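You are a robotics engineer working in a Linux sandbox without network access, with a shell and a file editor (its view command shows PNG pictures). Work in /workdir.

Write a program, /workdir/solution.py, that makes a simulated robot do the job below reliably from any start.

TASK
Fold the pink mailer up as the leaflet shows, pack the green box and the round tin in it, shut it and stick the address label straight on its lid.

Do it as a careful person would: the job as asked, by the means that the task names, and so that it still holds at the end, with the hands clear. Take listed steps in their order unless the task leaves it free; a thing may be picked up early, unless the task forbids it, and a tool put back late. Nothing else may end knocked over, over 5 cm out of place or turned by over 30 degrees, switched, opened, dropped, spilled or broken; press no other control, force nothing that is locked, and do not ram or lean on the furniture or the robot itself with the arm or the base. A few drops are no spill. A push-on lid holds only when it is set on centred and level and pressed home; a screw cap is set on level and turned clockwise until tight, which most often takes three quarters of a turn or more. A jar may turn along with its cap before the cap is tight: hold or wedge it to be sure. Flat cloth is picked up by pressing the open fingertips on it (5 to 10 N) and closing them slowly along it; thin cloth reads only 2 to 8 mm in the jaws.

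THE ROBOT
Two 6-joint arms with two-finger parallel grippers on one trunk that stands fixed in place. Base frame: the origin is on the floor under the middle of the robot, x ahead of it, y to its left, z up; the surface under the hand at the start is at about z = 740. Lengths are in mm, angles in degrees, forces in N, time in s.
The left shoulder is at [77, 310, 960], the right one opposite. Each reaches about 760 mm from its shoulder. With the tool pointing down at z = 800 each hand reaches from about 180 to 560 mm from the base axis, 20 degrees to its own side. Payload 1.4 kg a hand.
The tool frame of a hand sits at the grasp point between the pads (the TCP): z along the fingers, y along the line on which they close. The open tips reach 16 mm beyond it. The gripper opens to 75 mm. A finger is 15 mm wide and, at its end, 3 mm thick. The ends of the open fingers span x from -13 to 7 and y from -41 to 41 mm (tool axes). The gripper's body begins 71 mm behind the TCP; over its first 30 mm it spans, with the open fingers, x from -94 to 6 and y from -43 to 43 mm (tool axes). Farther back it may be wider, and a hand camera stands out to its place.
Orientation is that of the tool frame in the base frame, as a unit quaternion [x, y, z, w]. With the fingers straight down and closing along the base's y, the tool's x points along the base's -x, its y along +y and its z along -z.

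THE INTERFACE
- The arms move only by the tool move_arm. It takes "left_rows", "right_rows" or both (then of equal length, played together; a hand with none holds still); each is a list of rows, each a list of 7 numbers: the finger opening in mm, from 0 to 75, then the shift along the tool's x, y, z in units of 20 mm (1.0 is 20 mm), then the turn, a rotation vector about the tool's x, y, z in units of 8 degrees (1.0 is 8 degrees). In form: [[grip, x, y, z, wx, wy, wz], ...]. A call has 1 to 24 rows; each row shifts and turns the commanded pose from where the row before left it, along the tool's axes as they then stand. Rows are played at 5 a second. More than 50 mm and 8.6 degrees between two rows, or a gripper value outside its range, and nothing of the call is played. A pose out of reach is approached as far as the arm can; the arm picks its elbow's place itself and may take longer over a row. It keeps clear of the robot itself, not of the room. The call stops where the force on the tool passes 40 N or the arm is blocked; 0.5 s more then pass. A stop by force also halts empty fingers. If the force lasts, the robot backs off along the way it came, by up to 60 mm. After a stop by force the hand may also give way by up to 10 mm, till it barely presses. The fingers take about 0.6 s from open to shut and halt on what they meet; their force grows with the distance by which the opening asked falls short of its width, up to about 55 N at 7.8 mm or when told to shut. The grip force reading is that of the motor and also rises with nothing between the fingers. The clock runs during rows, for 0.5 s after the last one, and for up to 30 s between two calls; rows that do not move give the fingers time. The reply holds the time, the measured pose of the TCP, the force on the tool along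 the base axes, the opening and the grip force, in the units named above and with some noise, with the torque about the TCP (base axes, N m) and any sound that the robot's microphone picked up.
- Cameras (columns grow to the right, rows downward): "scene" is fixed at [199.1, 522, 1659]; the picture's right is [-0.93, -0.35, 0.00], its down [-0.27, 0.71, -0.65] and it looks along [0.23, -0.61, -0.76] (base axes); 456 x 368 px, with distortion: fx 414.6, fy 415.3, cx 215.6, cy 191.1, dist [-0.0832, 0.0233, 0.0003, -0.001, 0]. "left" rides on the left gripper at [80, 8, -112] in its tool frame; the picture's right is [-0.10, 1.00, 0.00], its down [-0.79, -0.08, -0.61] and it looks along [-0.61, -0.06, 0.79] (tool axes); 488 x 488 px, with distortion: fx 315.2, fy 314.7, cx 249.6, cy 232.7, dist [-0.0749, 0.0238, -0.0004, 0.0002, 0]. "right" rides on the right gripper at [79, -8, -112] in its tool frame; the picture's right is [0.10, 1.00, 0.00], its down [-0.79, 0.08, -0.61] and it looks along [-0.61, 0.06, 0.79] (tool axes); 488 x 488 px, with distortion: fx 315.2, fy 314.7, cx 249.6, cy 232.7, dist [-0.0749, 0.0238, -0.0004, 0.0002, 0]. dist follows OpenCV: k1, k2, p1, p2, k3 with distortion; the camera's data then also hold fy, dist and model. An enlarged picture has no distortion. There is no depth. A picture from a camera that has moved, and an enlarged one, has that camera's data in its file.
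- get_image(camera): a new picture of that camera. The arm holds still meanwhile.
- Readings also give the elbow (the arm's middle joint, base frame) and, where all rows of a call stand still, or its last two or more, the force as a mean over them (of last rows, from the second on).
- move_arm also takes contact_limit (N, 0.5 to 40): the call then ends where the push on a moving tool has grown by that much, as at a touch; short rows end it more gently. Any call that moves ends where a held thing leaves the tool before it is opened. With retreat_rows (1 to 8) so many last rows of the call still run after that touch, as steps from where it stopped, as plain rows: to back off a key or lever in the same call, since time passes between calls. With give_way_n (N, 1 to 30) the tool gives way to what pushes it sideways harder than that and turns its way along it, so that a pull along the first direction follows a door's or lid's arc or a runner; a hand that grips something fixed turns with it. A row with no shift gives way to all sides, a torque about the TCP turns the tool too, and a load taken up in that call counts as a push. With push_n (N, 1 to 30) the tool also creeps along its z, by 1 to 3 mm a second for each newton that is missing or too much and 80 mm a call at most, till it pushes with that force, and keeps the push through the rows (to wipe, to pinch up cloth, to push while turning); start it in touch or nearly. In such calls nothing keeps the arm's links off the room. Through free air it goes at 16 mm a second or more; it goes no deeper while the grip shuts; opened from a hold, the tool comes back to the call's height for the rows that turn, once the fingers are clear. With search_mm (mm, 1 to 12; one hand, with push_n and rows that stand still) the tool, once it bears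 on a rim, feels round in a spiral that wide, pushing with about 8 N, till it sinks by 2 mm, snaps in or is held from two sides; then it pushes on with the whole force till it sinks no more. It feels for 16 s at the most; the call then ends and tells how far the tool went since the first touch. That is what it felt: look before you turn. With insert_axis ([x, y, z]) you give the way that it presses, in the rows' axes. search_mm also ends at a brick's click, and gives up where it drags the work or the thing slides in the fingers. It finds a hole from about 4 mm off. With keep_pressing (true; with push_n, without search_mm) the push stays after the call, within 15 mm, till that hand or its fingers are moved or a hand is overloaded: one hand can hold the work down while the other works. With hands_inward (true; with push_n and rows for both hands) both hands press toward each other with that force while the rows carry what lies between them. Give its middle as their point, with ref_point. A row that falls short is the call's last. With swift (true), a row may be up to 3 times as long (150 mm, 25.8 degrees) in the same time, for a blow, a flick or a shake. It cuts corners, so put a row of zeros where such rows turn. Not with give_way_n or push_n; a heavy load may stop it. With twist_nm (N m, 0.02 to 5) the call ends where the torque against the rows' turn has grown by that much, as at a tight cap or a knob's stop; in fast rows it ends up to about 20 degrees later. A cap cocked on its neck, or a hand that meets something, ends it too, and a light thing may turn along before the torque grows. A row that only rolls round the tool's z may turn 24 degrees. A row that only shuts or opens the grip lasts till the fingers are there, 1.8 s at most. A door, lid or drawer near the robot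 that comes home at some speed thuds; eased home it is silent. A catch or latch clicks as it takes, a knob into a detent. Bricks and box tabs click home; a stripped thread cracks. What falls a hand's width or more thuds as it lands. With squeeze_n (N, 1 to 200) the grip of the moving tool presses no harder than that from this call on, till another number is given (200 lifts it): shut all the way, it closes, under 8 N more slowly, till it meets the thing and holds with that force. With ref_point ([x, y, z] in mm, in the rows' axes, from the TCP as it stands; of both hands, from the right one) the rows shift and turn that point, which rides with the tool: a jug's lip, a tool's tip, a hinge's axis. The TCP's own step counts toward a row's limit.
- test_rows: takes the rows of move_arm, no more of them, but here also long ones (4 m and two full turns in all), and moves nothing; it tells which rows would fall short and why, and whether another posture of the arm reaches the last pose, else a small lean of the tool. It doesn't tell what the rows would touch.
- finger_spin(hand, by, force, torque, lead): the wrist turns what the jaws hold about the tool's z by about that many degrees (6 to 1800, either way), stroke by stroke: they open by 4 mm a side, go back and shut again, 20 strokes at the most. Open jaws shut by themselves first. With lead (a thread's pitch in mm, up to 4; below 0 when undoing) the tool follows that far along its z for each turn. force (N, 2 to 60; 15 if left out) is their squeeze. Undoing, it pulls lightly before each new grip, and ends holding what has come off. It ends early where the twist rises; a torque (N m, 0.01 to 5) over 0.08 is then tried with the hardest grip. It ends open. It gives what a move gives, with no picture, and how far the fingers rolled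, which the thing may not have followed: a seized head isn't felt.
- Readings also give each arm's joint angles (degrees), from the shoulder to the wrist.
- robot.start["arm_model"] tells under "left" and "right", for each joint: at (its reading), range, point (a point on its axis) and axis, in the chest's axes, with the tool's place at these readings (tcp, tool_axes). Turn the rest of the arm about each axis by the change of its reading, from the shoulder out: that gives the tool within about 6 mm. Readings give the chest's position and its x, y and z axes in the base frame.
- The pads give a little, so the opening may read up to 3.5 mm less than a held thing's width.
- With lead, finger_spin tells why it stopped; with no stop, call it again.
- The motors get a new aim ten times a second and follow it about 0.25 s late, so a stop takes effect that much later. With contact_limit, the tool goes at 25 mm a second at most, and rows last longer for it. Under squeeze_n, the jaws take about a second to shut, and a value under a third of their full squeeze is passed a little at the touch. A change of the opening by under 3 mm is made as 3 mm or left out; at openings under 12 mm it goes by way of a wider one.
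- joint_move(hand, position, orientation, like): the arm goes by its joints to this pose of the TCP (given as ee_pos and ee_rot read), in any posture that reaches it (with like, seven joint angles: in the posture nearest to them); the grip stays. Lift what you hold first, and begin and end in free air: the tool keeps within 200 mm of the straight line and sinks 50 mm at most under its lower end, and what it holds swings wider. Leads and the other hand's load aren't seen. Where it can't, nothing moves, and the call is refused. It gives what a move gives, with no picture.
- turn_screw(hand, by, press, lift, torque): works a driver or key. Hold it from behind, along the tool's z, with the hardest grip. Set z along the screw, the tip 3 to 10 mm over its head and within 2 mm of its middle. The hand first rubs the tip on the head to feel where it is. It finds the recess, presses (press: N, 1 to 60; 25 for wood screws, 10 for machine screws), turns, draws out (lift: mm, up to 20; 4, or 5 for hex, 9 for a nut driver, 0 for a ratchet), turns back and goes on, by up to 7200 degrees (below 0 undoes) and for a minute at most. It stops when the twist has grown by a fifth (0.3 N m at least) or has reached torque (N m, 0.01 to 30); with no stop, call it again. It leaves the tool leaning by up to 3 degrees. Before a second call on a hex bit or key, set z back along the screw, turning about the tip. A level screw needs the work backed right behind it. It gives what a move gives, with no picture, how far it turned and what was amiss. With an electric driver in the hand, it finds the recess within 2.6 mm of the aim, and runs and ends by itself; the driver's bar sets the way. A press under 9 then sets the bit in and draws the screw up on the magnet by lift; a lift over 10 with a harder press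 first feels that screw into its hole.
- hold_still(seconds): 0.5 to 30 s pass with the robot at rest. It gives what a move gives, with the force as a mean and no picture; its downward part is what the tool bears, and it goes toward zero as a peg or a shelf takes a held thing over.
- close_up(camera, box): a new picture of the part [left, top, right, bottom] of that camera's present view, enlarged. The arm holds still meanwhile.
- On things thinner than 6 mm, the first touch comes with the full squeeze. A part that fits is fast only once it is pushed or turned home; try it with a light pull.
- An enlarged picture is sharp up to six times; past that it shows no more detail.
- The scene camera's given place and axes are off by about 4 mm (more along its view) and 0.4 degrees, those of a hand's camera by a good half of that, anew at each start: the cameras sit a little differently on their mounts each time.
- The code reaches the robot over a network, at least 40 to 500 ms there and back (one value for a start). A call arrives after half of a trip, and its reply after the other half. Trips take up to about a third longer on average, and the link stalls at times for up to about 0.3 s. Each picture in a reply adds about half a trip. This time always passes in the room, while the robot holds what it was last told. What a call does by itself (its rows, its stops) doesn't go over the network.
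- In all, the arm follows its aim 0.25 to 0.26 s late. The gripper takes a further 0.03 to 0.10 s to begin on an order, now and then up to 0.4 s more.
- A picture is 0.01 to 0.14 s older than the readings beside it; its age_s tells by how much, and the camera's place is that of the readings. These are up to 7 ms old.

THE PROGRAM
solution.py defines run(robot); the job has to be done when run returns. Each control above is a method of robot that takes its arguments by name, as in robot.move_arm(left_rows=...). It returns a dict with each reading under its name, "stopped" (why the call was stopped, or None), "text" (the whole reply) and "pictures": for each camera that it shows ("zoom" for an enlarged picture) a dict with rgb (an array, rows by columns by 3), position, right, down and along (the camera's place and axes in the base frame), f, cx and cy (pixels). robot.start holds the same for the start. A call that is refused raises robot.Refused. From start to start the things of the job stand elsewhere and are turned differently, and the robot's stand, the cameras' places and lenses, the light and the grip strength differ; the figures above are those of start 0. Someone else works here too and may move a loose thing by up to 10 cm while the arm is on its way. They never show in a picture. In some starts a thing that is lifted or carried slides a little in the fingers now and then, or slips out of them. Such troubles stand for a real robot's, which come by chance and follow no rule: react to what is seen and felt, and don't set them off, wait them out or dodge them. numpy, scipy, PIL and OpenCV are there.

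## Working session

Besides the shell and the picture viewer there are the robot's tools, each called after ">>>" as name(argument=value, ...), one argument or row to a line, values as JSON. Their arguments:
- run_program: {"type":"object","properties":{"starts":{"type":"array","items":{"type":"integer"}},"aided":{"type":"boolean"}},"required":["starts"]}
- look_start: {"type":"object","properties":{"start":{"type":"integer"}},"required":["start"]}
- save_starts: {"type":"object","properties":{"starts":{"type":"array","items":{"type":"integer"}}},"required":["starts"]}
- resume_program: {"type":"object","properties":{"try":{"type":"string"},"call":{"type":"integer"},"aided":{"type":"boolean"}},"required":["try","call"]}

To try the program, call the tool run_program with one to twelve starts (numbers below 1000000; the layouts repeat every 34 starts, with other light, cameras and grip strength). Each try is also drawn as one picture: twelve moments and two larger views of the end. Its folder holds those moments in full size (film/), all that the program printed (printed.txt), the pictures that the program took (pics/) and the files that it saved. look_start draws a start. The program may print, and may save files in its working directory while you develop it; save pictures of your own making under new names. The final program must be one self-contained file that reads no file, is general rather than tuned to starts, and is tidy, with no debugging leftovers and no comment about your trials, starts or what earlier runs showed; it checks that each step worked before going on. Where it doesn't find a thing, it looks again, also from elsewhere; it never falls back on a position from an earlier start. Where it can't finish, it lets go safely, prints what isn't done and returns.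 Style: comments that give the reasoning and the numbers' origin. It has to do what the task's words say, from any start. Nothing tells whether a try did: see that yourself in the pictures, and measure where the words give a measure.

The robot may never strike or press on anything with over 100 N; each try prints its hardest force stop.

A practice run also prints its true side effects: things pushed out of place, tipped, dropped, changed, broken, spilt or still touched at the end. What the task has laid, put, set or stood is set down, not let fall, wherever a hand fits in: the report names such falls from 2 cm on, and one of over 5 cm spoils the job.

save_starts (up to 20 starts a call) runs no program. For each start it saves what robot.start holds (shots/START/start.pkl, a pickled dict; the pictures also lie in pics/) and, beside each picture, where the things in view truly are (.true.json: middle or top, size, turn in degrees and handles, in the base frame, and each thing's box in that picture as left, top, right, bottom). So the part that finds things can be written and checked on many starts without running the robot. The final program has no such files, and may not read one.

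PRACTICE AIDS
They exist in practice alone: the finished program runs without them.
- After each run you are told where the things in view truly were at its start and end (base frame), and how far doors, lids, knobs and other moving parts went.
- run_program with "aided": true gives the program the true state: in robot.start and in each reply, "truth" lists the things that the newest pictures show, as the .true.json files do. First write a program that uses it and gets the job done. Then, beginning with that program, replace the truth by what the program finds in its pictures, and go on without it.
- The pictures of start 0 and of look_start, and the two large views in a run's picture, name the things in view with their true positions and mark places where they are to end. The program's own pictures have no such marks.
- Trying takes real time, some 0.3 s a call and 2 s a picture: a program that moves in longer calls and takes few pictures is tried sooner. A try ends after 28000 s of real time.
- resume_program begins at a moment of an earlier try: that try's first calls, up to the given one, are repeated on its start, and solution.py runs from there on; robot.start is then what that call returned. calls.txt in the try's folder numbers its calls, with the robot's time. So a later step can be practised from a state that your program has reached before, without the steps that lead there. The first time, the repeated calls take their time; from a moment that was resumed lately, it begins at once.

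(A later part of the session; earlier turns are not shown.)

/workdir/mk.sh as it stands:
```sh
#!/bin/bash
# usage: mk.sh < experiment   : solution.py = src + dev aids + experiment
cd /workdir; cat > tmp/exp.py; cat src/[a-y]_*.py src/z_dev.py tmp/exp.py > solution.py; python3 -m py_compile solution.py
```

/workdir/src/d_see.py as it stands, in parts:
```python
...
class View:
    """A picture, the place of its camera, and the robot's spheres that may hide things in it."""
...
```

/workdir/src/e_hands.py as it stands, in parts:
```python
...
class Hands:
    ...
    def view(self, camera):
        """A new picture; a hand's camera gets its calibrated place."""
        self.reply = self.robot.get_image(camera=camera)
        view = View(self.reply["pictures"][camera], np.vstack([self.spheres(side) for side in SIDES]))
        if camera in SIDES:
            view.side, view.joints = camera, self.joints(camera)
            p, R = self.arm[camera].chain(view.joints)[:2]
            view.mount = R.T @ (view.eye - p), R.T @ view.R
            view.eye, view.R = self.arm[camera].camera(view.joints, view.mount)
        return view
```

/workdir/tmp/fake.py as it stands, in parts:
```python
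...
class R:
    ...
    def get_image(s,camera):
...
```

>>> run_program(
  starts=[34,35,37,41,43,47,53,56,60,61,65,51],
  aided=true,
)

```text
start 34: the program ran to its end; ended at 5 s after 5 calls; force stops 0; side effects: none; picture: runs/075_start34/film.png
truly, at the start (base frame, mm): pink mailer middle [363.0, -50.0, 741.0], turned -71.0 degrees; green box middle [606.0, 183.0, 749.0], turned -89.0 degrees; pink mailer inside top [367.0, -48.0, 743.0], turned -71.0 degrees; round tin middle [441.0, 180.0, 748.0], turned 122.0 degrees; address label middle [565.0, -370.0, 815.0], turned -96.0 degrees; green plug middle [315.0, 511.0, 747.0], turned -12.0 degrees; pink mailer right front ear middle [321.0, -179.0, 741.0], turned to -0.0 degrees (shut 90.0, open 0.0); pink mailer front wall middle [285.0, -77.0, 741.0], turned to 0.0 degrees (shut 90.0, open 0.0); green plug middle [355.0, 511.0, 747.0], turned -9.0 degrees; pink mailer right outer wall middle [401.0, -161.0, 741.0], turned to -0.0 degrees (shut 90.0, open 0.0); green lead middle [335.0, 378.0, 743.0]; pink mailer right wall top middle [412.0, -191.0, 741.0], turned to 0.0 degrees (shut 90.0, open 0.0); blue plug middle [395.0, 501.0, 747.0], turned -174.0 degrees; pink mailer right inner wall middle [422.0, -221.0, 741.0], turned to 0.0 degrees (shut 90.0, open 0.0); blue lead middle [415.0, 378.0, 743.0]; pink mailer right back ear middle [476.0, -125.0, 741.0], turned to 0.0 degrees (shut 90.0, open 0.0)
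truly, at the end (base frame, mm): pink mailer middle [363.0, -50.0, 741.0], turned -71.0 degrees; green box middle [606.0, 183.0, 749.0], turned -89.0 degrees; pink mailer inside top [367.0, -48.0, 743.0], turned -71.0 degrees; round tin middle [441.0, 180.0, 748.0], turned 122.0 degrees; address label middle [565.0, -370.0, 815.0], turned -96.0 degrees; green lead middle [335.0, 378.0, 743.0]; green plug middle [315.0, 511.0, 747.0], turned -12.0 degrees; green plug middle [355.0, 511.0, 747.0], turned -9.0 degrees; blue lead middle [415.0, 378.0, 743.0]; blue plug middle [395.0, 501.0, 747.0], turned -174.0 degrees; blue plug middle [435.0, 501.0, 747.0], turned -150.0 degrees; pink mailer right front ear middle [321.0, -179.0, 741.0], turned to -0.0 degrees (shut 90.0, open 0.0); pink mailer right inner wall middle [422.0, -221.0, 741.0], turned to 0.0 degrees (shut 90.0, open 0.0); pink mailer right wall top middle [412.0, -191.0, 741.0], turned to 0.0 degrees (shut 90.0, open 0.0); stylus stand middle [530.0, 410.0, 797.0], turned -90.0 degrees; earth block middle [530.0, 308.0, 760.0], turned -90.0 degrees
truly, parts that move: pink mailer right front ear turns from 90 (shut) to 0 (open) degrees: -0 at the start, -0 to -0 on the way, -0 at the end; pink mailer front wall turns from 90 (shut) to 0 (open) degrees: 0 at the start, 0 to 0 on the way, 0 at the end; pink mailer right outer wall turns from 90 (shut) to 0 (open) degrees: -0 at the start, -0 to -0 on the way, -0 at the end; pink mailer right wall top turns from 90 (shut) to 0 (open) degrees: 0 at the start, 0 to 0 on the way, 0 at the end; pink mailer right inner wall turns from 90 (shut) to 0 (open) degrees: 0 at the start, 0 to 0 on the way, 0 at the end; pink mailer right back ear turns from 90 (shut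) to 0 (open) degrees: 0 at the start, 0 to 0 on the way, 0 at the end; pink mailer back wall turns from 90 (shut) to 0 (open) degrees: -0 at the start, -0 to -0 on the way, -0 at the end; pink mailer left front ear turns from 90 (shut) to 0 (open) degrees: -0 at the start, -0 to -0 on the way, -0 at the end

start 35: the program ran to its end; ended at 6 s after 5 calls; force stops 0; side effects: none; picture: runs/075_start35/film.png
truly, at the start (base frame, mm): pink mailer middle [381.0, -84.0, 741.0], turned -74.0 degrees; green box middle [426.0, 186.0, 749.0], turned -1.0 degrees; pink mailer inside top [384.0, -83.0, 743.0], turned -74.0 degrees; round tin middle [552.0, 274.0, 748.0], turned -162.0 degrees; address label middle [527.0, -247.0, 815.0], turned -91.0 degrees; pink mailer front wall middle [301.0, -107.0, 741.0], turned to 0.0 degrees (shut 90.0, open 0.0); pink mailer right front ear middle [333.0, -211.0, 741.0], turned to -0.0 degrees (shut 90.0, open 0.0); pink mailer right outer wall middle [414.0, -197.0, 741.0], turned to -0.0 degrees (shut 90.0, open 0.0); pink mailer left inner wall middle [329.0, 90.0, 741.0], turned to 0.0 degrees (shut 90.0, open 0.0); pink mailer right wall top middle [423.0, -228.0, 741.0], turned to 0.0 degrees (shut 90.0, open 0.0); pink mailer left wall top middle [338.0, 60.0, 741.0], turned to 0.0 degrees (shut 90.0, open 0.0); pink mailer left front ear middle [271.0, -3.0, 741.0], turned to -0.0 degrees (shut 90.0, open 0.0); pink mailer right inner wall middle [432.0, -258.0, 741.0], turned to 0.0 degrees (shut 90.0, open 0.0); pink mailer left outer wall middle [347.0, 29.0, 741.0], turned to -0.0 degrees (shut 90.0, open 0.0); pink mailer back wall middle [460.0, -61.0, 741.0], turned to -0.0 degrees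 (shut 90.0, open 0.0); pink mailer right back ear middle [490.0, -165.0, 741.0], turned to 0.0 degrees (shut 90.0, open 0.0)
truly, at the end (base frame, mm): pink mailer middle [381.0, -84.0, 741.0], turned -74.0 degrees; green box middle [426.0, 186.0, 749.0], turned -1.0 degrees; pink mailer inside top [384.0, -83.0, 743.0], turned -74.0 degrees; round tin middle [552.0, 274.0, 748.0], turned -162.0 degrees; address label middle [527.0, -247.0, 815.0], turned -91.0 degrees; green lead middle [285.0, 478.0, 743.0]; blue lead middle [365.0, 478.0, 743.0]; pink mailer right front ear middle [333.0, -211.0, 741.0], turned to -0.0 degrees (shut 90.0, open 0.0); earth block middle [480.0, 408.0, 760.0], turned -90.0 degrees; pink mailer right inner wall middle [432.0, -258.0, 741.0], turned to 0.0 degrees (shut 90.0, open 0.0); pink mailer right wall top middle [423.0, -228.0, 741.0], turned to 0.0 degrees (shut 90.0, open 0.0); stylus stand middle [480.0, 510.0, 797.0], turned -90.0 degrees; pink mailer right outer wall middle [414.0, -197.0, 741.0], turned to -0.0 degrees (shut 90.0, open 0.0); pink mailer front wall middle [301.0, -107.0, 741.0], turned to 0.0 degrees (shut 90.0, open 0.0); yellow bead middle [404.0, -660.0, 749.0], turned 90.0 degrees; pink mailer left inner wall middle [329.0, 90.0, 741.0], turned to 0.0 degrees (shut 90.0, open 0.0)
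truly, parts that move: pink mailer front wall turns from 90 (shut) to 0 (open) degrees: 0 at the start, 0 to 0 on the way, 0 at the end; pink mailer right front ear turns from 90 (shut) to 0 (open) degrees: -0 at the start, -0 to -0 on the way, -0 at the end; pink mailer right outer wall turns from 90 (shut) to 0 (open) degrees: -0 at the start, -0 to -0 on the way, -0 at the end; pink mailer left inner wall turns from 90 (shut) to 0 (open) degrees: 0 at the start, 0 to 0 on the way, 0 at the end; pink mailer right wall top turns from 90 (shut) to 0 (open) degrees: 0 at the start, 0 to 0 on the way, 0 at the end; pink mailer left wall top turns from 90 (shut) to 0 (open) degrees: 0 at the start, 0 to 0 on the way, 0 at the end; pink mailer left front ear turns from 90 (shut) to 0 (open) degrees: -0 at the start, -0 to -0 on the way, -0 at the end; pink mailer right inner wall turns from 90 (shut) to 0 (open) degrees: 0 at the start, 0 to 0 on the way, 0 at the end

start 37: the program ran to its end; ended at 7 s after 5 calls; force stops 0; side effects: none; picture: runs/075_start37/film.png
truly, at the start (base frame, mm): pink mailer middle [308.0, -16.0, 741.0], turned -111.0 degrees; green box middle [514.0, 249.0, 749.0], turned 96.0 degrees; pink mailer inside top [312.0, -17.0, 743.0], turned -111.0 degrees; round tin middle [596.0, 181.0, 748.0], turned -141.0 degrees; address label middle [482.0, -227.0, 815.0], turned -105.0 degrees; pink mailer right back ear middle [345.0, -146.0, 741.0], turned to 0.0 degrees (shut 90.0, open 0.0); pink mailer right outer wall middle [266.0, -125.0, 742.0], turned to 0.0 degrees (shut 90.0, open 0.0); pink mailer right wall top middle [254.0, -155.0, 742.0], turned to 0.0 degrees (shut 90.0, open 0.0); pink mailer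 right inner wall middle [243.0, -185.0, 742.0], turned to 0.0 degrees (shut 90.0, open 0.0); pink mailer back wall middle [386.0, -46.0, 741.0], turned to -0.0 degrees (shut 90.0, open 0.0); pink mailer right lid wing middle [427.0, -167.0, 741.0], turned to 0.0 degrees (shut 90.0, open 0.0); pink mailer right front ear middle [193.0, -87.0, 741.0], turned to -0.0 degrees (shut 90.0, open 0.0); pink mailer lid middle [462.0, -75.0, 741.0], turned to -0.0 degrees (shut 90.0, open 0.0); green lead middle [285.0, 478.0, 743.0]; pink mailer front wall middle [231.0, 14.0, 741.0], turned to 0.0 degrees (shut 90.0, open 0.0); blue lead middle [365.0, 478.0, 743.0]
truly, at the end (base frame, mm): pink mailer middle [308.0, -16.0, 741.0], turned -111.0 degrees; green box middle [514.0, 249.0, 749.0], turned 96.0 degrees; pink mailer inside top [312.0, -17.0, 743.0], turned -111.0 degrees; round tin middle [596.0, 181.0, 748.0], turned -141.0 degrees; address label middle [482.0, -227.0, 815.0], turned -105.0 degrees; green lead middle [285.0, 478.0, 743.0]; blue lead middle [365.0, 478.0, 743.0]; earth block middle [480.0, 408.0, 760.0], turned -90.0 degrees; pink mailer right inner wall middle [243.0, -185.0, 742.0], turned to 0.0 degrees (shut 90.0, open 0.0); green plug middle [265.0, 611.0, 747.0], turned -12.0 degrees; green plug middle [305.0, 611.0, 747.0], turned -9.0 degrees; blue plug middle [345.0, 601.0, 747.0], turned -174.0 degrees; stylus stand middle [480.0, 510.0, 797.0], turned -90.0 degrees; pink mailer right wall top middle [254.0, -155.0, 742.0], turned to 0.0 degrees (shut 90.0, open 0.0); blue plug middle [385.0, 601.0, 747.0], turned -150.0 degrees; pink mailer right back ear middle [345.0, -146.0, 741.0], turned to 0.0 degrees (shut 90.0, open 0.0)
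truly, parts that move: pink mailer right back ear turns from 90 (shut) to 0 (open) degrees: 0 at the start, 0 to 0 on the way, 0 at the end; pink mailer right outer wall turns from 90 (shut) to 0 (open) degrees: 0 at the start, 0 to 0 on the way, 0 at the end; pink mailer right wall top turns from 90 (shut) to 0 (open) degrees: 0 at the start, 0 to 0 on the way, 0 at the end; pink mailer right inner wall turns from 90 (shut) to 0 (open) degrees: 0 at the start, 0 to 0 on the way, 0 at the end; pink mailer back wall turns from 90 (shut) to 0 (open) degrees: -0 at the start, -0 to -0 on the way, -0 at the end; pink mailer right lid wing turns from 90 (shut) to 0 (open) degrees: 0 at the start, 0 to 0 on the way, 0 at the end; pink mailer right front ear turns from 90 (shut) to 0 (open) degrees: -0 at the start, -0 to -0 on the way, -0 at the end; pink mailer lid turns from 90 (shut) to 0 (open) degrees: -0 at the start, -0 to -0 on the way, -0 at the end

start 41: the program ran to its end; ended at 6 s after 5 calls; force stops 0; side effects: none; picture: runs/075_start41/film.png
truly, at the start (base frame, mm): pink mailer middle [248.0, 101.0, 741.0], turned -89.0 degrees; green box middle [447.0, 350.0, 749.0], turned 48.0 degrees; pink mailer inside top [252.0, 101.0, 743.0], turned -89.0 degrees; round tin middle [390.0, 248.0, 748.0], turned -42.0 degrees; address label middle [369.0, -231.0, 815.0], turned -97.0 degrees; pink mailer right wall top middle [249.0, -49.0, 741.0], turned to 0.0 degrees (shut 90.0, open 0.0); pink mailer right inner wall middle [250.0, -81.0, 741.0], turned to 0.0 degrees (shut 90.0, open 0.0); pink mailer right outer wall middle [249.0, -17.0, 741.0], turned to -0.0 degrees (shut 90.0, open 0.0); pink mailer left wall top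 middle [247.0, 251.0, 741.0], turned to 0.0 degrees (shut 90.0, open 0.0); pink mailer left inner wall middle [246.0, 282.0, 741.0], turned to 0.0 degrees (shut 90.0, open 0.0); pink mailer left outer wall middle [247.0, 218.0, 741.0], turned to -0.0 degrees (shut 90.0, open 0.0); pink mailer left back ear middle [329.0, 210.0, 741.0], turned to 0.0 degrees (shut 90.0, open 0.0); pink mailer right back ear middle [331.0, -7.0, 741.0], turned to 0.0 degrees (shut 90.0, open 0.0); pink mailer right front ear middle [167.0, -9.0, 741.0], turned to -0.0 degrees (shut 90.0, open 0.0); pink mailer left front ear middle [165.0, 209.0, 741.0], turned to -0.0 degrees (shut 90.0, open 0.0); pink mailer left lid wing middle [412.0, 201.0, 741.0], turned to 0.0 degrees (shut 90.0, open 0.0)
truly, at the end (base frame, mm): pink mailer middle [248.0, 101.0, 741.0], turned -89.0 degrees; green box middle [447.0, 350.0, 749.0], turned 48.0 degrees; pink mailer inside top [252.0, 101.0, 743.0], turned -89.0 degrees; round tin middle [390.0, 248.0, 748.0], turned -42.0 degrees; address label middle [369.0, -231.0, 815.0], turned -97.0 degrees; earth block middle [380.0, 458.0, 760.0], turned -90.0 degrees; pink mailer left inner wall middle [246.0, 282.0, 741.0], turned to 0.0 degrees (shut 90.0, open 0.0); blue lead middle [265.0, 528.0, 743.0]; pink mailer left wall top middle [247.0, 251.0, 741.0], turned to 0.0 degrees (shut 90.0, open 0.0); green lead middle [185.0, 528.0, 743.0]; label feeder middle [411.0, -236.0, 777.0], turned -97.0 degrees; stylus stand middle [380.0, 560.0, 797.0], turned -90.0 degrees; pink mailer left outer wall middle [247.0, 218.0, 741.0], turned to -0.0 degrees (shut 90.0, open 0.0); pink mailer left back ear middle [329.0, 210.0, 741.0], turned to 0.0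 degrees (shut 90.0, open 0.0); pink mailer left front ear middle [165.0, 209.0, 741.0], turned to -0.0 degrees (shut 90.0, open 0.0); yellow bead middle [304.0, -610.0, 749.0], turned 90.0 degrees
truly, parts that move: pink mailer right wall top turns from 90 (shut) to 0 (open) degrees: 0 at the start, 0 to 0 on the way, 0 at the end; pink mailer right inner wall turns from 90 (shut) to 0 (open) degrees: 0 at the start, 0 to 0 on the way, 0 at the end; pink mailer right outer wall turns from 90 (shut) to 0 (open) degrees: -0 at the start, -0 to -0 on the way, -0 at the end; pink mailer left wall top turns from 90 (shut) to 0 (open) degrees: 0 at the start, 0 to 0 on the way, 0 at the end; pink mailer left inner wall turns from 90 (shut) to 0 (open) degrees: 0 at the start, 0 to 0 on the way, 0 at the end; pink mailer left outer wall turns from 90 (shut) to 0 (open) degrees: -0 at the start, -0 to -0 on the way, -0 at the end; pink mailer left back ear turns from 90 (shut) to 0 (open) degrees: 0 at the start, 0 to 0 on the way, 0 at the end; pink mailer right back ear turns from 90 (shut) to 0 (open) degrees: 0 at the start, 0 to 0 on the way, 0 at the end

start 43: the program ran to its end; ended at 8 s after 5 calls; force stops 0; side effects: none; picture: runs/075_start43/film.png
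truly, at the start (base frame, mm): pink mailer middle [269.0, 58.0, 741.0], turned -79.0 degrees; green box middle [513.0, 304.0, 749.0], turned -47.0 degrees; pink mailer inside top [273.0, 58.0, 743.0], turned -79.0 degrees; round tin middle [415.0, 272.0, 748.0], turned 115.0 degrees; address label middle [431.0, -188.0, 815.0], turned -107.0 degrees; pink mailer right outer wall middle [292.0, -58.0, 741.0], turned to -0.0 degrees (shut 90.0, open 0.0); pink mailer right wall top middle [298.0, -89.0, 741.0], turned to 0.0 degrees (shut 90.0, open 0.0); pink mailer right front ear middle [210.0, -65.0, 741.0], turned to -0.0 degrees (shut 90.0, open 0.0); pink mailer right inner wall middle [304.0, -120.0, 741.0], turned to 0.0 degrees (shut 90.0, open 0.0); pink mailer right back ear middle [370.0, -33.0, 741.0], turned to 0.0 degrees (shut 90.0, open 0.0); pink mailer front wall middle [188.0, 42.0, 741.0], turned to 0.0 degrees (shut 90.0, open 0.0); pink mailer left inner wall middle [234.0, 236.0, 741.0], turned to 0.0 degrees (shut 90.0, open 0.0); pink mailer left wall top middle [240.0, 205.0, 741.0], turned to 0.0 degrees (shut 90.0, open 0.0); pink mailer left back ear middle [328.0, 180.0, 741.0], turned to 0.0 degrees (shut 90.0, open 0.0); pink mailer back wall middle [350.0, 74.0, 741.0], turned to -0.0 degrees (shut 90.0, open 0.0); pink mailer left outer wall middle [246.0, 173.0, 741.0], turned to -0.0 degrees (shut 90.0, open 0.0)
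truly, at the end (base frame, mm): pink mailer middle [269.0, 58.0, 741.0], turned -79.0 degrees; green box middle [513.0, 304.0, 749.0], turned -47.0 degrees; pink mailer inside top [273.0, 58.0, 743.0], turned -79.0 degrees; round tin middle [415.0, 272.0, 748.0], turned 115.0 degrees; address label middle [431.0, -188.0, 815.0], turned -107.0 degrees; earth block middle [380.0, 458.0, 760.0], turned -90.0 degrees; blue lead middle [265.0, 528.0, 743.0]; pink mailer left inner wall middle [234.0, 236.0, 741.0], turned to 0.0 degrees (shut 90.0, open 0.0); stylus stand middle [380.0, 560.0, 797.0], turned -90.0 degrees; pink mailer left wall top middle [240.0, 205.0, 741.0], turned to 0.0 degrees (shut 90.0, open 0.0); yellow bead middle [304.0, -610.0, 749.0], turned 90.0 degrees; pink mailer left back ear middle [328.0, 180.0, 741.0], turned to 0.0 degrees (shut 90.0, open 0.0); pink mailer left outer wall middle [246.0, 173.0, 741.0], turned to -0.0 degrees (shut 90.0, open 0.0); teal bead middle [350.0, -610.0, 751.0], turned 90.0 degrees; purple bead middle [396.0, -610.0, 751.0], turned 90.0 degrees; label feeder middle [472.0, -201.0, 777.0], turned -107.0 degrees
truly, parts that move: pink mailer right outer wall turns from 90 (shut) to 0 (open) degrees: -0 at the start, -0 to -0 on the way, -0 at the end; pink mailer right wall top turns from 90 (shut) to 0 (open) degrees: 0 at the start, 0 to 0 on the way, 0 at the end; pink mailer right front ear turns from 90 (shut) to 0 (open) degrees: -0 at the start, -0 to -0 on the way, -0 at the end; pink mailer right inner wall turns from 90 (shut) to 0 (open) degrees: 0 at the start, 0 to 0 on the way, 0 at the end; pink mailer right back ear turns from 90 (shut) to 0 (open) degrees: 0 at the start, 0 to 0 on the way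, 0 at the end; pink mailer front wall turns from 90 (shut) to 0 (open) degrees: 0 at the start, 0 to 0 on the way, 0 at the end; pink mailer left inner wall turns from 90 (shut) to 0 (open) degrees: 0 at the start, 0 to 0 on the way, 0 at the end; pink mailer left wall top turns from 90 (shut) to 0 (open) degrees: 0 at the start, 0 to 0 on the way, 0 at the end

start 47: the program ran to its end; ended at 4 s after 5 calls; force stops 0; side effects: none; picture: runs/075_start47/film.png
truly, at the start (base frame, mm): pink mailer middle [387.0, -132.0, 741.0], turned -92.0 degrees; green box middle [576.0, 78.0, 749.0], turned -14.0 degrees; pink mailer inside top [391.0, -132.0, 743.0], turned -92.0 degrees; round tin middle [566.0, 206.0, 748.0], turned -36.0 degrees; address label middle [519.0, -357.0, 815.0], turned -72.0 degrees; green lead middle [285.0, 378.0, 743.0]; green plug middle [265.0, 511.0, 747.0], turned -12.0 degrees; green plug middle [305.0, 511.0, 747.0], turned -9.0 degrees; blue plug middle [345.0, 501.0, 747.0], turned -174.0 degrees; pink mailer front wall middle [305.0, -128.0, 741.0], turned to 0.0 degrees (shut 90.0, open 0.0); pink mailer right front ear middle [301.0, -237.0, 741.0], turned to -0.0 degrees (shut 90.0, open 0.0); blue lead middle [365.0, 378.0, 743.0]; blue plug middle [385.0, 501.0, 747.0], turned -150.0 degrees; pink mailer right outer wall middle [383.0, -249.0, 741.0], turned to -0.0 degrees (shut 90.0, open 0.0); pink mailer right wall top middle [381.0, -281.0, 741.0], turned to 0.0 degrees (shut 90.0, open 0.0); stylus stand middle [480.0, 410.0, 797.0], turned -90.0 degrees
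truly, at the end (base frame, mm): pink mailer middle [387.0, -132.0, 741.0], turned -92.0 degrees; green box middle [576.0, 78.0, 749.0], turned -14.0 degrees; pink mailer inside top [391.0, -132.0, 743.0], turned -92.0 degrees; round tin middle [566.0, 206.0, 748.0], turned -36.0 degrees; address label middle [519.0, -357.0, 815.0], turned -72.0 degrees; green lead middle [285.0, 378.0, 743.0]; blue lead middle [365.0, 378.0, 743.0]; green plug middle [265.0, 511.0, 747.0], turned -12.0 degrees; green plug middle [305.0, 511.0, 747.0], turned -9.0 degrees; blue plug middle [345.0, 501.0, 747.0], turned -174.0 degrees; pink mailer right inner wall middle [380.0, -313.0, 741.0], turned to 0.0 degrees (shut 90.0, open 0.0); blue plug middle [385.0, 501.0, 747.0], turned -150.0 degrees; pink mailer right front ear middle [301.0, -237.0, 741.0], turned to -0.0 degrees (shut 90.0, open 0.0); pink mailer right wall top middle [381.0, -281.0, 741.0], turned to 0.0 degrees (shut 90.0, open 0.0); pink mailer right outer wall middle [383.0, -249.0, 741.0], turned to -0.0 degrees (shut 90.0, open 0.0); stylus stand middle [480.0, 410.0, 797.0], turned -90.0 degrees
truly, parts that move: pink mailer front wall turns from 90 (shut) to 0 (open) degrees: 0 at the start, 0 to 0 on the way, 0 at the end; pink mailer right front ear turns from 90 (shut) to 0 (open) degrees: -0 at the start, -0 to -0 on the way, -0 at the end; pink mailer right outer wall turns from 90 (shut) to 0 (open) degrees: -0 at the start, -0 to -0 on the way, -0 at the end; pink mailer right wall top turns from 90 (shut) to 0 (open) degrees: 0 at the start, 0 to 0 on the way, 0 at the end; pink mailer right inner wall turns from 90 (shut) to 0 (open) degrees: 0 at the start, 0 to 0 on the way, 0 at the end

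start 53: the program ran to its end; ended at 7 s after 5 calls; force stops 0; side effects: none; picture: runs/075_start53/film.png
truly, at the start (base frame, mm): pink mailer middle [223.0, 42.0, 741.0], turned -68.0 degrees; green box middle [405.0, 283.0, 749.0], turned 177.0 degrees; pink mailer inside top [227.0, 43.0, 743.0], turned -68.0 degrees; round tin middle [439.0, 360.0, 748.0], turned 42.0 degrees; address label middle [433.0, -193.0, 815.0], turned -108.0 degrees; pink mailer left lid wing middle [341.0, 194.0, 741.0], turned to 0.0 degrees (shut 90.0, open 0.0); pink mailer left back ear middle [259.0, 173.0, 741.0], turned to 0.0 degrees (shut 90.0, open 0.0); pink mailer right outer wall middle [267.0, -67.0, 741.0], turned to -0.0 degrees (shut 90.0, open 0.0); pink mailer right wall top middle [279.0, -97.0, 741.0], turned to 0.0 degrees (shut 90.0, open 0.0); pink mailer lid middle [376.0, 103.0, 741.0], turned to -0.0 degrees (shut 90.0, open 0.0); pink mailer tuck flap middle [449.0, 131.0, 741.0], turned to -0.0 degrees (shut 90.0, open 0.0); pink mailer right back ear middle [339.0, -29.0, 741.0], turned to 0.0 degrees (shut 90.0, open 0.0); pink mailer right inner wall middle [290.0, -127.0, 741.0], turned to 0.0 degrees (shut 90.0, open 0.0); pink mailer right front ear middle [187.0, -89.0, 741.0], turned to -0.0 degrees (shut 90.0, open 0.0); pink mailer back wall middle [301.0, 73.0, 741.0], turned to -0.0 degrees (shut 90.0, open 0.0); earth block middle [380.0, 458.0, 760.0], turned -90.0 degrees
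truly, at the end (base frame, mm): pink mailer middle [223.0, 42.0, 741.0], turned -68.0 degrees; green box middle [405.0, 283.0, 749.0], turned 177.0 degrees; pink mailer inside top [227.0, 43.0, 743.0], turned -68.0 degrees; round tin middle [439.0, 360.0, 748.0], turned 42.0 degrees; address label middle [433.0, -193.0, 815.0], turned -108.0 degrees; earth block middle [380.0, 458.0, 760.0], turned -90.0 degrees; blue lead middle [265.0, 528.0, 743.0]; green lead middle [185.0, 528.0, 743.0]; stylus stand middle [380.0, 560.0, 797.0], turned -90.0 degrees; pink mailer left lid wing middle [341.0, 194.0, 741.0], turned to 0.0 degrees (shut 90.0, open 0.0); pink mailer left inner wall middle [157.0, 211.0, 741.0], turned to 0.0 degrees (shut 90.0, open 0.0); yellow bead middle [304.0, -610.0, 749.0], turned 90.0 degrees; pink mailer left back ear middle [259.0, 173.0, 741.0], turned to 0.0 degrees (shut 90.0, open 0.0); teal bead middle [350.0, -610.0, 751.0], turned 90.0 degrees; pink mailer left wall top middle [168.0, 181.0, 741.0], turned to 0.0 degrees (shut 90.0, open 0.0); label feeder middle [474.0, -207.0, 777.0], turned -108.0 degrees
truly, parts that move: pink mailer left lid wing turns from 90 (shut) to 0 (open) degrees: 0 at the start, 0 to 0 on the way, 0 at the end; pink mailer left back ear turns from 90 (shut) to 0 (open) degrees: 0 at the start, 0 to 0 on the way, 0 at the end; pink mailer right outer wall turns from 90 (shut) to 0 (open) degrees: -0 at the start, -0 to -0 on the way, -0 at the end; pink mailer right wall top turns from 90 (shut) to 0 (open) degrees: 0 at the start, 0 to 0 on the way, 0 at the end; pink mailer lid turns from 90 (shut) to 0 (open) degrees: -0 at the start, -0 to -0 on the way, -0 at the end; pink mailer tuck flap turns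 from 90 (shut) to 0 (open) degrees: -0 at the start, -0 to -0 on the way, -0 at the end; pink mailer right back ear turns from 90 (shut) to 0 (open) degrees: 0 at the start, 0 to 0 on the way, 0 at the end; pink mailer right inner wall turns from 90 (shut) to 0 (open) degrees: 0 at the start, 0 to 0 on the way, 0 at the end

start 56: the program ran to its end; ended at 5 s after 5 calls; force stops 0; side effects: none; picture: runs/075_start56/film.png
truly, at the start (base frame, mm): pink mailer middle [263.0, 41.0, 741.0], turned -98.0 degrees; green box middle [448.0, 240.0, 749.0], turned -8.0 degrees; pink mailer inside top [267.0, 40.0, 743.0], turned -98.0 degrees; round tin middle [383.0, 351.0, 748.0], turned 43.0 degrees; address label middle [470.0, -242.0, 815.0], turned -93.0 degrees; pink mailer right outer wall middle [247.0, -76.0, 741.0], turned to -0.0 degrees (shut 90.0, open 0.0); pink mailer right back ear middle [329.0, -78.0, 741.0], turned to 0.0 degrees (shut 90.0, open 0.0); pink mailer left inner wall middle [288.0, 221.0, 741.0], turned to 0.0 degrees (shut 90.0, open 0.0); pink mailer right wall top middle [242.0, -108.0, 741.0], turned to 0.0 degrees (shut 90.0, open 0.0); pink mailer left wall top middle [284.0, 189.0, 741.0], turned to 0.0 degrees (shut 90.0, open 0.0); pink mailer back wall middle [345.0, 29.0, 741.0], turned to -0.0 degrees (shut 90.0, open 0.0); pink mailer right front ear middle [167.0, -55.0, 741.0], turned to -0.0 degrees (shut 90.0, open 0.0); pink mailer right inner wall middle [238.0, -139.0, 741.0], turned to 0.0 degrees (shut 90.0, open 0.0); pink mailer left back ear middle [359.0, 137.0, 741.0], turned to 0.0 degrees (shut 90.0, open 0.0); pink mailer left outer wall middle [279.0, 157.0, 741.0], turned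 to -0.0 degrees (shut 90.0, open 0.0); pink mailer front wall middle [181.0, 52.0, 741.0], turned to 0.0 degrees (shut 90.0, open 0.0)
truly, at the end (base frame, mm): pink mailer middle [263.0, 41.0, 741.0], turned -98.0 degrees; green box middle [448.0, 240.0, 749.0], turned -8.0 degrees; pink mailer inside top [267.0, 40.0, 743.0], turned -98.0 degrees; round tin middle [383.0, 351.0, 748.0], turned 43.0 degrees; address label middle [470.0, -242.0, 815.0], turned -93.0 degrees; green lead middle [235.0, 528.0, 743.0]; blue lead middle [315.0, 528.0, 743.0]; earth block middle [430.0, 458.0, 760.0], turned -90.0 degrees; pink mailer left inner wall middle [288.0, 221.0, 741.0], turned to 0.0 degrees (shut 90.0, open 0.0); pink mailer left wall top middle [284.0, 189.0, 741.0], turned to 0.0 degrees (shut 90.0, open 0.0); stylus stand middle [430.0, 560.0, 797.0], turned -90.0 degrees; yellow bead middle [354.0, -610.0, 749.0], turned 90.0 degrees; pink mailer left outer wall middle [279.0, 157.0, 741.0], turned to -0.0 degrees (shut 90.0, open 0.0); pink mailer left front ear middle [197.0, 160.0, 741.0], turned to -0.0 degrees (shut 90.0, open 0.0); teal bead middle [400.0, -610.0, 751.0], turned 90.0 degrees; pink mailer right inner wall middle [238.0, -139.0, 741.0], turned to 0.0 degrees (shut 90.0, open 0.0)
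truly, parts that move: pink mailer right outer wall turns from 90 (shut) to 0 (open) degrees: -0 at the start, -0 to -0 on the way, -0 at the end; pink mailer right back ear turns from 90 (shut) to 0 (open) degrees: 0 at the start, 0 to 0 on the way, 0 at the end; pink mailer left inner wall turns from 90 (shut) to 0 (open) degrees: 0 at the start, 0 to 0 on the way, 0 at the end; pink mailer right wall top turns from 90 (shut) to 0 (open) degrees: 0 at the start, 0 to 0 on the way, 0 at the end; pink mailer left wall top turns from 90 (shut) to 0 (open) degrees: 0 at the start, 0 to 0 on the way, 0 at the end; pink mailer back wall turns from 90 (shut) to 0 (open) degrees: -0 at the start, -0 to -0 on the way, -0 at the end; pink mailer right front ear turns from 90 (shut) to 0 (open) degrees: -0 at the start, -0 to -0 on the way, -0 at the end; pink mailer right inner wall turns from 90 (shut) to 0 (open) degrees: 0 at the start, 0 to 0 on the way, 0 at the end

start 60: the program ran to its end; ended at 6 s after 5 calls; force stops 0; side effects: none; picture: runs/075_start60/film.png
truly, at the start (base frame, mm): pink mailer middle [415.0, 54.0, 741.0], turned -52.0 degrees; green box middle [658.0, 354.0, 749.0], turned 125.0 degrees; pink mailer inside top [418.0, 56.0, 743.0], turned -52.0 degrees; round tin middle [374.0, 332.0, 748.0], turned 124.0 degrees; address label middle [570.0, -231.0, 815.0], turned -69.0 degrees; pink mailer left inner wall middle [304.0, 197.0, 741.0], turned to 0.0 degrees (shut 90.0, open 0.0); pink mailer left wall top middle [323.0, 172.0, 741.0], turned to 0.0 degrees (shut 90.0, open 0.0); pink mailer left outer wall middle [343.0, 147.0, 741.0], turned to -0.0 degrees (shut 90.0, open 0.0); pink mailer front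 wall middle [350.0, 3.0, 741.0], turned to 0.0 degrees (shut 90.0, open 0.0); pink mailer left front ear middle [284.0, 90.0, 741.0], turned to -0.0 degrees (shut 90.0, open 0.0); pink mailer left back ear middle [413.0, 190.0, 741.0], turned to 0.0 degrees (shut 90.0, open 0.0); pink mailer right front ear middle [417.0, -82.0, 741.0], turned to -0.0 degrees (shut 90.0, open 0.0); pink mailer left lid wing middle [485.0, 233.0, 741.0], turned to 0.0 degrees (shut 90.0, open 0.0); pink mailer right outer wall middle [487.0, -39.0, 741.0], turned to -0.0 degrees (shut 90.0, open 0.0); pink mailer back wall middle [481.0, 105.0, 741.0], turned to -0.0 degrees (shut 90.0, open 0.0); pink mailer right wall top middle [507.0, -65.0, 741.0], turned to 0.0 degrees (shut 90.0, open 0.0)
truly, at the end (base frame, mm): pink mailer middle [415.0, 54.0, 741.0], turned -52.0 degrees; green box middle [658.0, 354.0, 749.0], turned 125.0 degrees; pink mailer inside top [418.0, 56.0, 743.0], turned -52.0 degrees; round tin middle [374.0, 332.0, 748.0], turned 124.0 degrees; address label middle [570.0, -231.0, 815.0], turned -69.0 degrees; green lead middle [335.0, 528.0, 743.0]; pink mailer left inner wall middle [304.0, 197.0, 741.0], turned to 0.0 degrees (shut 90.0, open 0.0); blue lead middle [415.0, 528.0, 743.0]; pink mailer left wall top middle [323.0, 172.0, 741.0], turned to 0.0 degrees (shut 90.0, open 0.0); pink mailer left back ear middle [413.0, 190.0, 741.0], turned to 0.0 degrees (shut 90.0, open 0.0); earth block middle [530.0, 458.0, 760.0], turned -90.0 degrees; pink mailer left outer wall middle [343.0, 147.0, 741.0], turned to -0.0 degrees (shut 90.0, open 0.0); pink mailer left lid wing middle [485.0, 233.0, 741.0], turned to 0.0 degrees (shut 90.0, open 0.0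); yellow bead middle [454.0, -610.0, 749.0], turned 90.0 degrees; stylus stand middle [530.0, 560.0, 797.0], turned -90.0 degrees; pink mailer left front ear middle [284.0, 90.0, 741.0], turned to -0.0 degrees (shut 90.0, open 0.0)
truly, parts that move: pink mailer left inner wall turns from 90 (shut) to 0 (open) degrees: 0 at the start, 0 to 0 on the way, 0 at the end; pink mailer left wall top turns from 90 (shut) to 0 (open) degrees: 0 at the start, 0 to 0 on the way, 0 at the end; pink mailer left outer wall turns from 90 (shut) to 0 (open) degrees: -0 at the start, -0 to -0 on the way, -0 at the end; pink mailer front wall turns from 90 (shut) to 0 (open) degrees: 0 at the start, 0 to 0 on the way, 0 at the end; pink mailer left front ear turns from 90 (shut) to 0 (open) degrees: -0 at the start, -0 to -0 on the way, -0 at the end; pink mailer left back ear turns from 90 (shut) to 0 (open) degrees: 0 at the start, 0 to 0 on the way, 0 at the end; pink mailer right front ear turns from 90 (shut) to 0 (open) degrees: -0 at the start, -0 to -0 on the way, -0 at the end; pink mailer left lid wing turns from 90 (shut) to 0 (open) degrees: 0 at the start, 0 to 0 on the way, 0 at the end

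start 61: the program ran to its end; ended at 7 s after 5 calls; force stops 0; side effects: none; picture: runs/075_start61/film.png
truly, at the start (base frame, mm): pink mailer middle [245.0, 32.0, 741.0], turned -70.0 degrees; green box middle [495.0, 322.0, 749.0], turned -170.0 degrees; pink mailer inside top [248.0, 33.0, 743.0], turned -70.0 degrees; round tin middle [565.0, 203.0, 748.0], turned -26.0 degrees; address label middle [394.0, -195.0, 815.0], turned -90.0 degrees; pink mailer right outer wall middle [285.0, -79.0, 741.0], turned to -0.0 degrees (shut 90.0, open 0.0); pink mailer left lid wing middle [366.0, 181.0, 741.0], turned to 0.0 degrees (shut 90.0, open 0.0); pink mailer right wall top middle [296.0, -109.0, 741.0], turned to 0.0 degrees (shut 90.0, open 0.0); pink mailer right front ear middle [206.0, -99.0, 741.0], turned to -0.0 degrees (shut 90.0, open 0.0); pink mailer right back ear middle [359.0, -42.0, 741.0], turned to 0.0 degrees (shut 90.0, open 0.0); pink mailer front wall middle [167.0, 3.0, 741.0], turned to 0.0 degrees (shut 90.0, open 0.0); pink mailer back wall middle [323.0, 60.0, 741.0], turned to -0.0 degrees (shut 90.0, open 0.0); pink mailer right inner wall middle [307.0, -139.0, 741.0], turned to 0.0 degrees (shut 90.0, open 0.0); pink mailer left back ear middle [284.0, 162.0, 741.0], turned to 0.0 degrees (shut 90.0, open 0.0); pink mailer lid middle [399.0, 88.0, 741.0], turned to -0.0 degrees (shut 90.0, open 0.0); pink mailer tuck flap middle [472.0, 115.0, 741.0], turned to -0.0 degrees (shut 90.0, open 0.0)
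truly, at the end (base frame, mm): pink mailer middle [245.0, 32.0, 741.0], turned -70.0 degrees; green box middle [495.0, 322.0, 749.0], turned -170.0 degrees; pink mailer inside top [248.0, 33.0, 743.0], turned -70.0 degrees; round tin middle [565.0, 203.0, 748.0], turned -26.0 degrees; address label middle [394.0, -195.0, 815.0], turned -90.0 degrees; earth block middle [380.0, 458.0, 760.0], turned -90.0 degrees; blue lead middle [265.0, 528.0, 743.0]; green lead middle [185.0, 528.0, 743.0]; stylus stand middle [380.0, 560.0, 797.0], turned -90.0 degrees; pink mailer left inner wall middle [182.0, 202.0, 741.0], turned to 0.0 degrees (shut 90.0, open 0.0); yellow bead middle [304.0, -610.0, 749.0], turned 90.0 degrees; pink mailer left back ear middle [284.0, 162.0, 741.0], turned to 0.0 degrees (shut 90.0, open 0.0); teal bead middle [350.0, -610.0, 751.0], turned 90.0 degrees; pink mailer left wall top middle [193.0, 172.0, 741.0], turned to 0.0 degrees (shut 90.0, open 0.0); label feeder middle [437.0, -196.0, 777.0], turned -90.0 degrees; pink mailer left lid wing middle [366.0, 181.0, 741.0], turned to 0.0 degrees (shut 90.0, open 0.0)
truly, parts that move: pink mailer right outer wall turns from 90 (shut) to 0 (open) degrees: -0 at the start, -0 to -0 on the way, -0 at the end; pink mailer left lid wing turns from 90 (shut) to 0 (open) degrees: 0 at the start, 0 to 0 on the way, 0 at the end; pink mailer right wall top turns from 90 (shut) to 0 (open) degrees: 0 at the start, 0 to 0 on the way, 0 at the end; pink mailer right front ear turns from 90 (shut) to 0 (open) degrees: -0 at the start, -0 to -0 on the way, -0 at the end; pink mailer right back ear turns from 90 (shut) to 0 (open) degrees: 0 at the start, 0 to 0 on the way, 0 at the end; pink mailer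 front wall turns from 90 (shut) to 0 (open) degrees: 0 at the start, 0 to 0 on the way, 0 at the end; pink mailer back wall turns from 90 (shut) to 0 (open) degrees: -0 at the start, -0 to -0 on the way, -0 at the end; pink mailer right inner wall turns from 90 (shut) to 0 (open) degrees: 0 at the start, 0 to 0 on the way, 0 at the end

start 65: the program ran to its end; ended at 7 s after 5 calls; force stops 0; side effects: none; picture: runs/075_start65/film.png
truly, at the start (base frame, mm): pink mailer middle [222.0, 97.0, 741.0], turned -88.0 degrees; green box middle [359.0, 336.0, 749.0], turned 109.0 degrees; pink mailer inside top [226.0, 97.0, 743.0], turned -88.0 degrees; round tin middle [505.0, 323.0, 748.0], turned -96.0 degrees; address label middle [429.0, -215.0, 815.0], turned -70.0 degrees; pink mailer right outer wall middle [226.0, -20.0, 741.0], turned to -0.0 degrees (shut 90.0, open 0.0); pink mailer right back ear middle [307.0, -8.0, 741.0], turned to 0.0 degrees (shut 90.0, open 0.0); pink mailer right wall top middle [227.0, -52.0, 741.0], turned to 0.0 degrees (shut 90.0, open 0.0); pink mailer right inner wall middle [228.0, -84.0, 741.0], turned to 0.0 degrees (shut 90.0, open 0.0); pink mailer right front ear middle [144.0, -14.0, 741.0], turned to -0.0 degrees (shut 90.0, open 0.0); pink mailer back wall middle [305.0, 100.0, 741.0], turned to -0.0 degrees (shut 90.0, open 0.0); pink mailer right lid wing middle [390.0, 5.0, 741.0], turned to 0.0 degrees (shut 90.0, open 0.0); pink mailer front wall middle [139.0, 94.0, 741.0], turned to 0.0 degrees (shut 90.0, open 0.0); pink mailer lid middle [386.0, 103.0, 741.0], turned to -0.0 degrees (shut 90.0, open 0.0); pink mailer left back ear middle [299.0, 209.0, 741.0], turned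 to 0.0 degrees (shut 90.0, open 0.0); pink mailer left lid wing middle [383.0, 201.0, 741.0], turned to 0.0 degrees (shut 90.0, open 0.0)
truly, at the end (base frame, mm): pink mailer middle [222.0, 97.0, 741.0], turned -88.0 degrees; green box middle [359.0, 336.0, 749.0], turned 109.0 degrees; pink mailer inside top [226.0, 97.0, 743.0], turned -88.0 degrees; round tin middle [505.0, 323.0, 748.0], turned -96.0 degrees; address label middle [429.0, -215.0, 815.0], turned -70.0 degrees; earth block middle [380.0, 458.0, 760.0], turned -90.0 degrees; pink mailer left inner wall middle [215.0, 279.0, 741.0], turned to 0.0 degrees (shut 90.0, open 0.0); blue lead middle [265.0, 528.0, 743.0]; pink mailer left wall top middle [216.0, 247.0, 741.0], turned to 0.0 degrees (shut 90.0, open 0.0); green lead middle [185.0, 528.0, 743.0]; pink mailer left outer wall middle [217.0, 215.0, 741.0], turned to -0.0 degrees (shut 90.0, open 0.0); pink mailer left back ear middle [299.0, 209.0, 741.0], turned to 0.0 degrees (shut 90.0, open 0.0); stylus stand middle [380.0, 560.0, 797.0], turned -90.0 degrees; yellow bead middle [304.0, -610.0, 749.0], turned 90.0 degrees; pink mailer left lid wing middle [383.0, 201.0, 741.0], turned to 0.0 degrees (shut 90.0, open 0.0); teal bead middle [350.0, -610.0, 751.0], turned 90.0 degrees
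truly, parts that move: pink mailer right outer wall turns from 90 (shut) to 0 (open) degrees: -0 at the start, -0 to -0 on the way, -0 at the end; pink mailer right back ear turns from 90 (shut) to 0 (open) degrees: 0 at the start, 0 to 0 on the way, 0 at the end; pink mailer right wall top turns from 90 (shut) to 0 (open) degrees: 0 at the start, 0 to 0 on the way, 0 at the end; pink mailer right inner wall turns from 90 (shut) to 0 (open) degrees: 0 at the start, 0 to 0 on the way, 0 at the end; pink mailer right front ear turns from 90 (shut) to 0 (open) degrees: -0 at the start, -0 to -0 on the way, -0 at the end; pink mailer back wall turns from 90 (shut) to 0 (open) degrees: -0 at the start, -0 to -0 on the way, -0 at the end; pink mailer right lid wing turns from 90 (shut) to 0 (open) degrees: 0 at the start, 0 to 0 on the way, 0 at the end; pink mailer front wall turns from 90 (shut) to 0 (open) degrees: 0 at the start, 0 to 0 on the way, 0 at the end

start 51: the program ran to its end; ended at 6 s after 5 calls; force stops 0; side effects: none; picture: runs/075_start51/film.png
truly, at the start (base frame, mm): pink mailer middle [341.0, 26.0, 741.0], turned -110.0 degrees; green box middle [685.0, 157.0, 749.0], turned 10.0 degrees; pink mailer inside top [345.0, 25.0, 743.0], turned -110.0 degrees; round tin middle [513.0, 249.0, 748.0], turned -44.0 degrees; address label middle [522.0, -231.0, 815.0], turned -89.0 degrees; pink mailer right outer wall middle [301.0, -84.0, 741.0], turned to -0.0 degrees (shut 90.0, open 0.0); pink mailer right wall top middle [290.0, -115.0, 741.0], turned to 0.0 degrees (shut 90.0, open 0.0); pink mailer right back ear middle [381.0, -104.0, 741.0], turned to 0.0 degrees (shut 90.0, open 0.0); pink mailer right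 inner wall middle [279.0, -145.0, 741.0], turned to 0.0 degrees (shut 90.0, open 0.0); pink mailer right front ear middle [227.0, -48.0, 741.0], turned to -0.0 degrees (shut 90.0, open 0.0); pink mailer back wall middle [419.0, -2.0, 741.0], turned to -0.0 degrees (shut 90.0, open 0.0); pink mailer front wall middle [264.0, 54.0, 741.0], turned to 0.0 degrees (shut 90.0, open 0.0); pink mailer right lid wing middle [463.0, -123.0, 741.0], turned to 0.0 degrees (shut 90.0, open 0.0); pink mailer lid middle [496.0, -30.0, 741.0], turned to -0.0 degrees (shut 90.0, open 0.0); pink mailer left front ear middle [302.0, 156.0, 741.0], turned to -0.0 degrees (shut 90.0, open 0.0); pink mailer left outer wall middle [381.0, 137.0, 741.0], turned to -0.0 degrees (shut 90.0, open 0.0)
truly, at the end (base frame, mm): pink mailer middle [341.0, 26.0, 741.0], turned -110.0 degrees; green box middle [685.0, 157.0, 749.0], turned 10.0 degrees; pink mailer inside top [345.0, 25.0, 743.0], turned -110.0 degrees; round tin middle [513.0, 249.0, 748.0], turned -44.0 degrees; address label middle [522.0, -231.0, 815.0], turned -89.0 degrees; green lead middle [285.0, 478.0, 743.0]; blue lead middle [365.0, 478.0, 743.0]; earth block middle [480.0, 408.0, 760.0], turned -90.0 degrees; green plug middle [265.0, 611.0, 747.0], turned -12.0 degrees; green plug middle [305.0, 611.0, 747.0], turned -9.0 degrees; blue plug middle [345.0, 601.0, 747.0], turned -174.0 degrees; stylus stand middle [480.0, 510.0, 797.0], turned -90.0 degrees; blue plug middle [385.0, 601.0, 747.0], turned -150.0 degrees; pink mailer left inner wall middle [403.0, 197.0, 741.0], turned to 0.0 degrees (shut 90.0, open 0.0); pink mailer left front ear middle [302.0, 156.0, 741.0], turned to -0.0 degrees (shut 90.0,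 open 0.0); pink mailer right inner wall middle [279.0, -145.0, 741.0], turned to 0.0 degrees (shut 90.0, open 0.0)
truly, parts that move: pink mailer right outer wall turns from 90 (shut) to 0 (open) degrees: -0 at the start, -0 to -0 on the way, -0 at the end; pink mailer right wall top turns from 90 (shut) to 0 (open) degrees: 0 at the start, 0 to 0 on the way, 0 at the end; pink mailer right back ear turns from 90 (shut) to 0 (open) degrees: 0 at the start, 0 to 0 on the way, 0 at the end; pink mailer right inner wall turns from 90 (shut) to 0 (open) degrees: 0 at the start, 0 to 0 on the way, 0 at the end; pink mailer right front ear turns from 90 (shut) to 0 (open) degrees: -0 at the start, -0 to -0 on the way, -0 at the end; pink mailer back wall turns from 90 (shut) to 0 (open) degrees: -0 at the start, -0 to -0 on the way, -0 at the end; pink mailer front wall turns from 90 (shut) to 0 (open) degrees: 0 at the start, 0 to 0 on the way, 0 at the end; pink mailer right lid wing turns from 90 (shut) to 0 (open) degrees: 0 at the start, 0 to 0 on the way, 0 at the end
```

```bash
cd /workdir && tail -12 runs/075_start34/log.txt; tail -3 runs/075_start53/log.txt; cat runs/075_start34/calls.txt | cut -c1-200
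```

```text
             ~~~~~~~~~~~~~~~^^^^^^^^
  File "solution.py", line 656, in view
    view = View(self.reply["pictures"][camera], np.vstack([self.spheres(side) for side in SIDES]))
                                                           ~~~~~~~~~~~~^^^^^^
  File "solution.py", line 595, in spheres
    return arm_at(self.arm[side].real(self.joints(side)), self.width(side))
                                      ~~~~~~~~~~~^^^^^^
  File "solution.py", line 585, in joints
    return np.array(self.reply[side + "_joint angles"])[Arm.USED]
                    ~~~~~~~~~~^^^^^^^^^^^^^^^^^^^^^^^^
KeyError: 'left_joint angles'

                    ~~~~~~~~~~^^^^^^^^^^^^^^^^^^^^^^^^
KeyError: 'left_joint angles'

1 0.8 s joint_move
2 1.7 s joint_move
3 2.8 s move_arm
4 4.7 s move_arm
5 4.8 s get_image
```

```bash
cd /workdir && python3 - <<'E'
p='/workdir/src/e_hands.py'; s=open(p).read()
s=s.replace('''        self.reply = self.robot.get_image(camera=camera)
        view = View(self.reply["pictures"][camera], np.vstack''','''        view = View(self.robot.get_image(camera=camera)["pictures"][camera], np.vstack''')
open(p,'w').write(s)
E
cp tmp/exp.py tmp/e1.py; ./mk.sh < tmp/e1.py
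```

```text
(no output)
```

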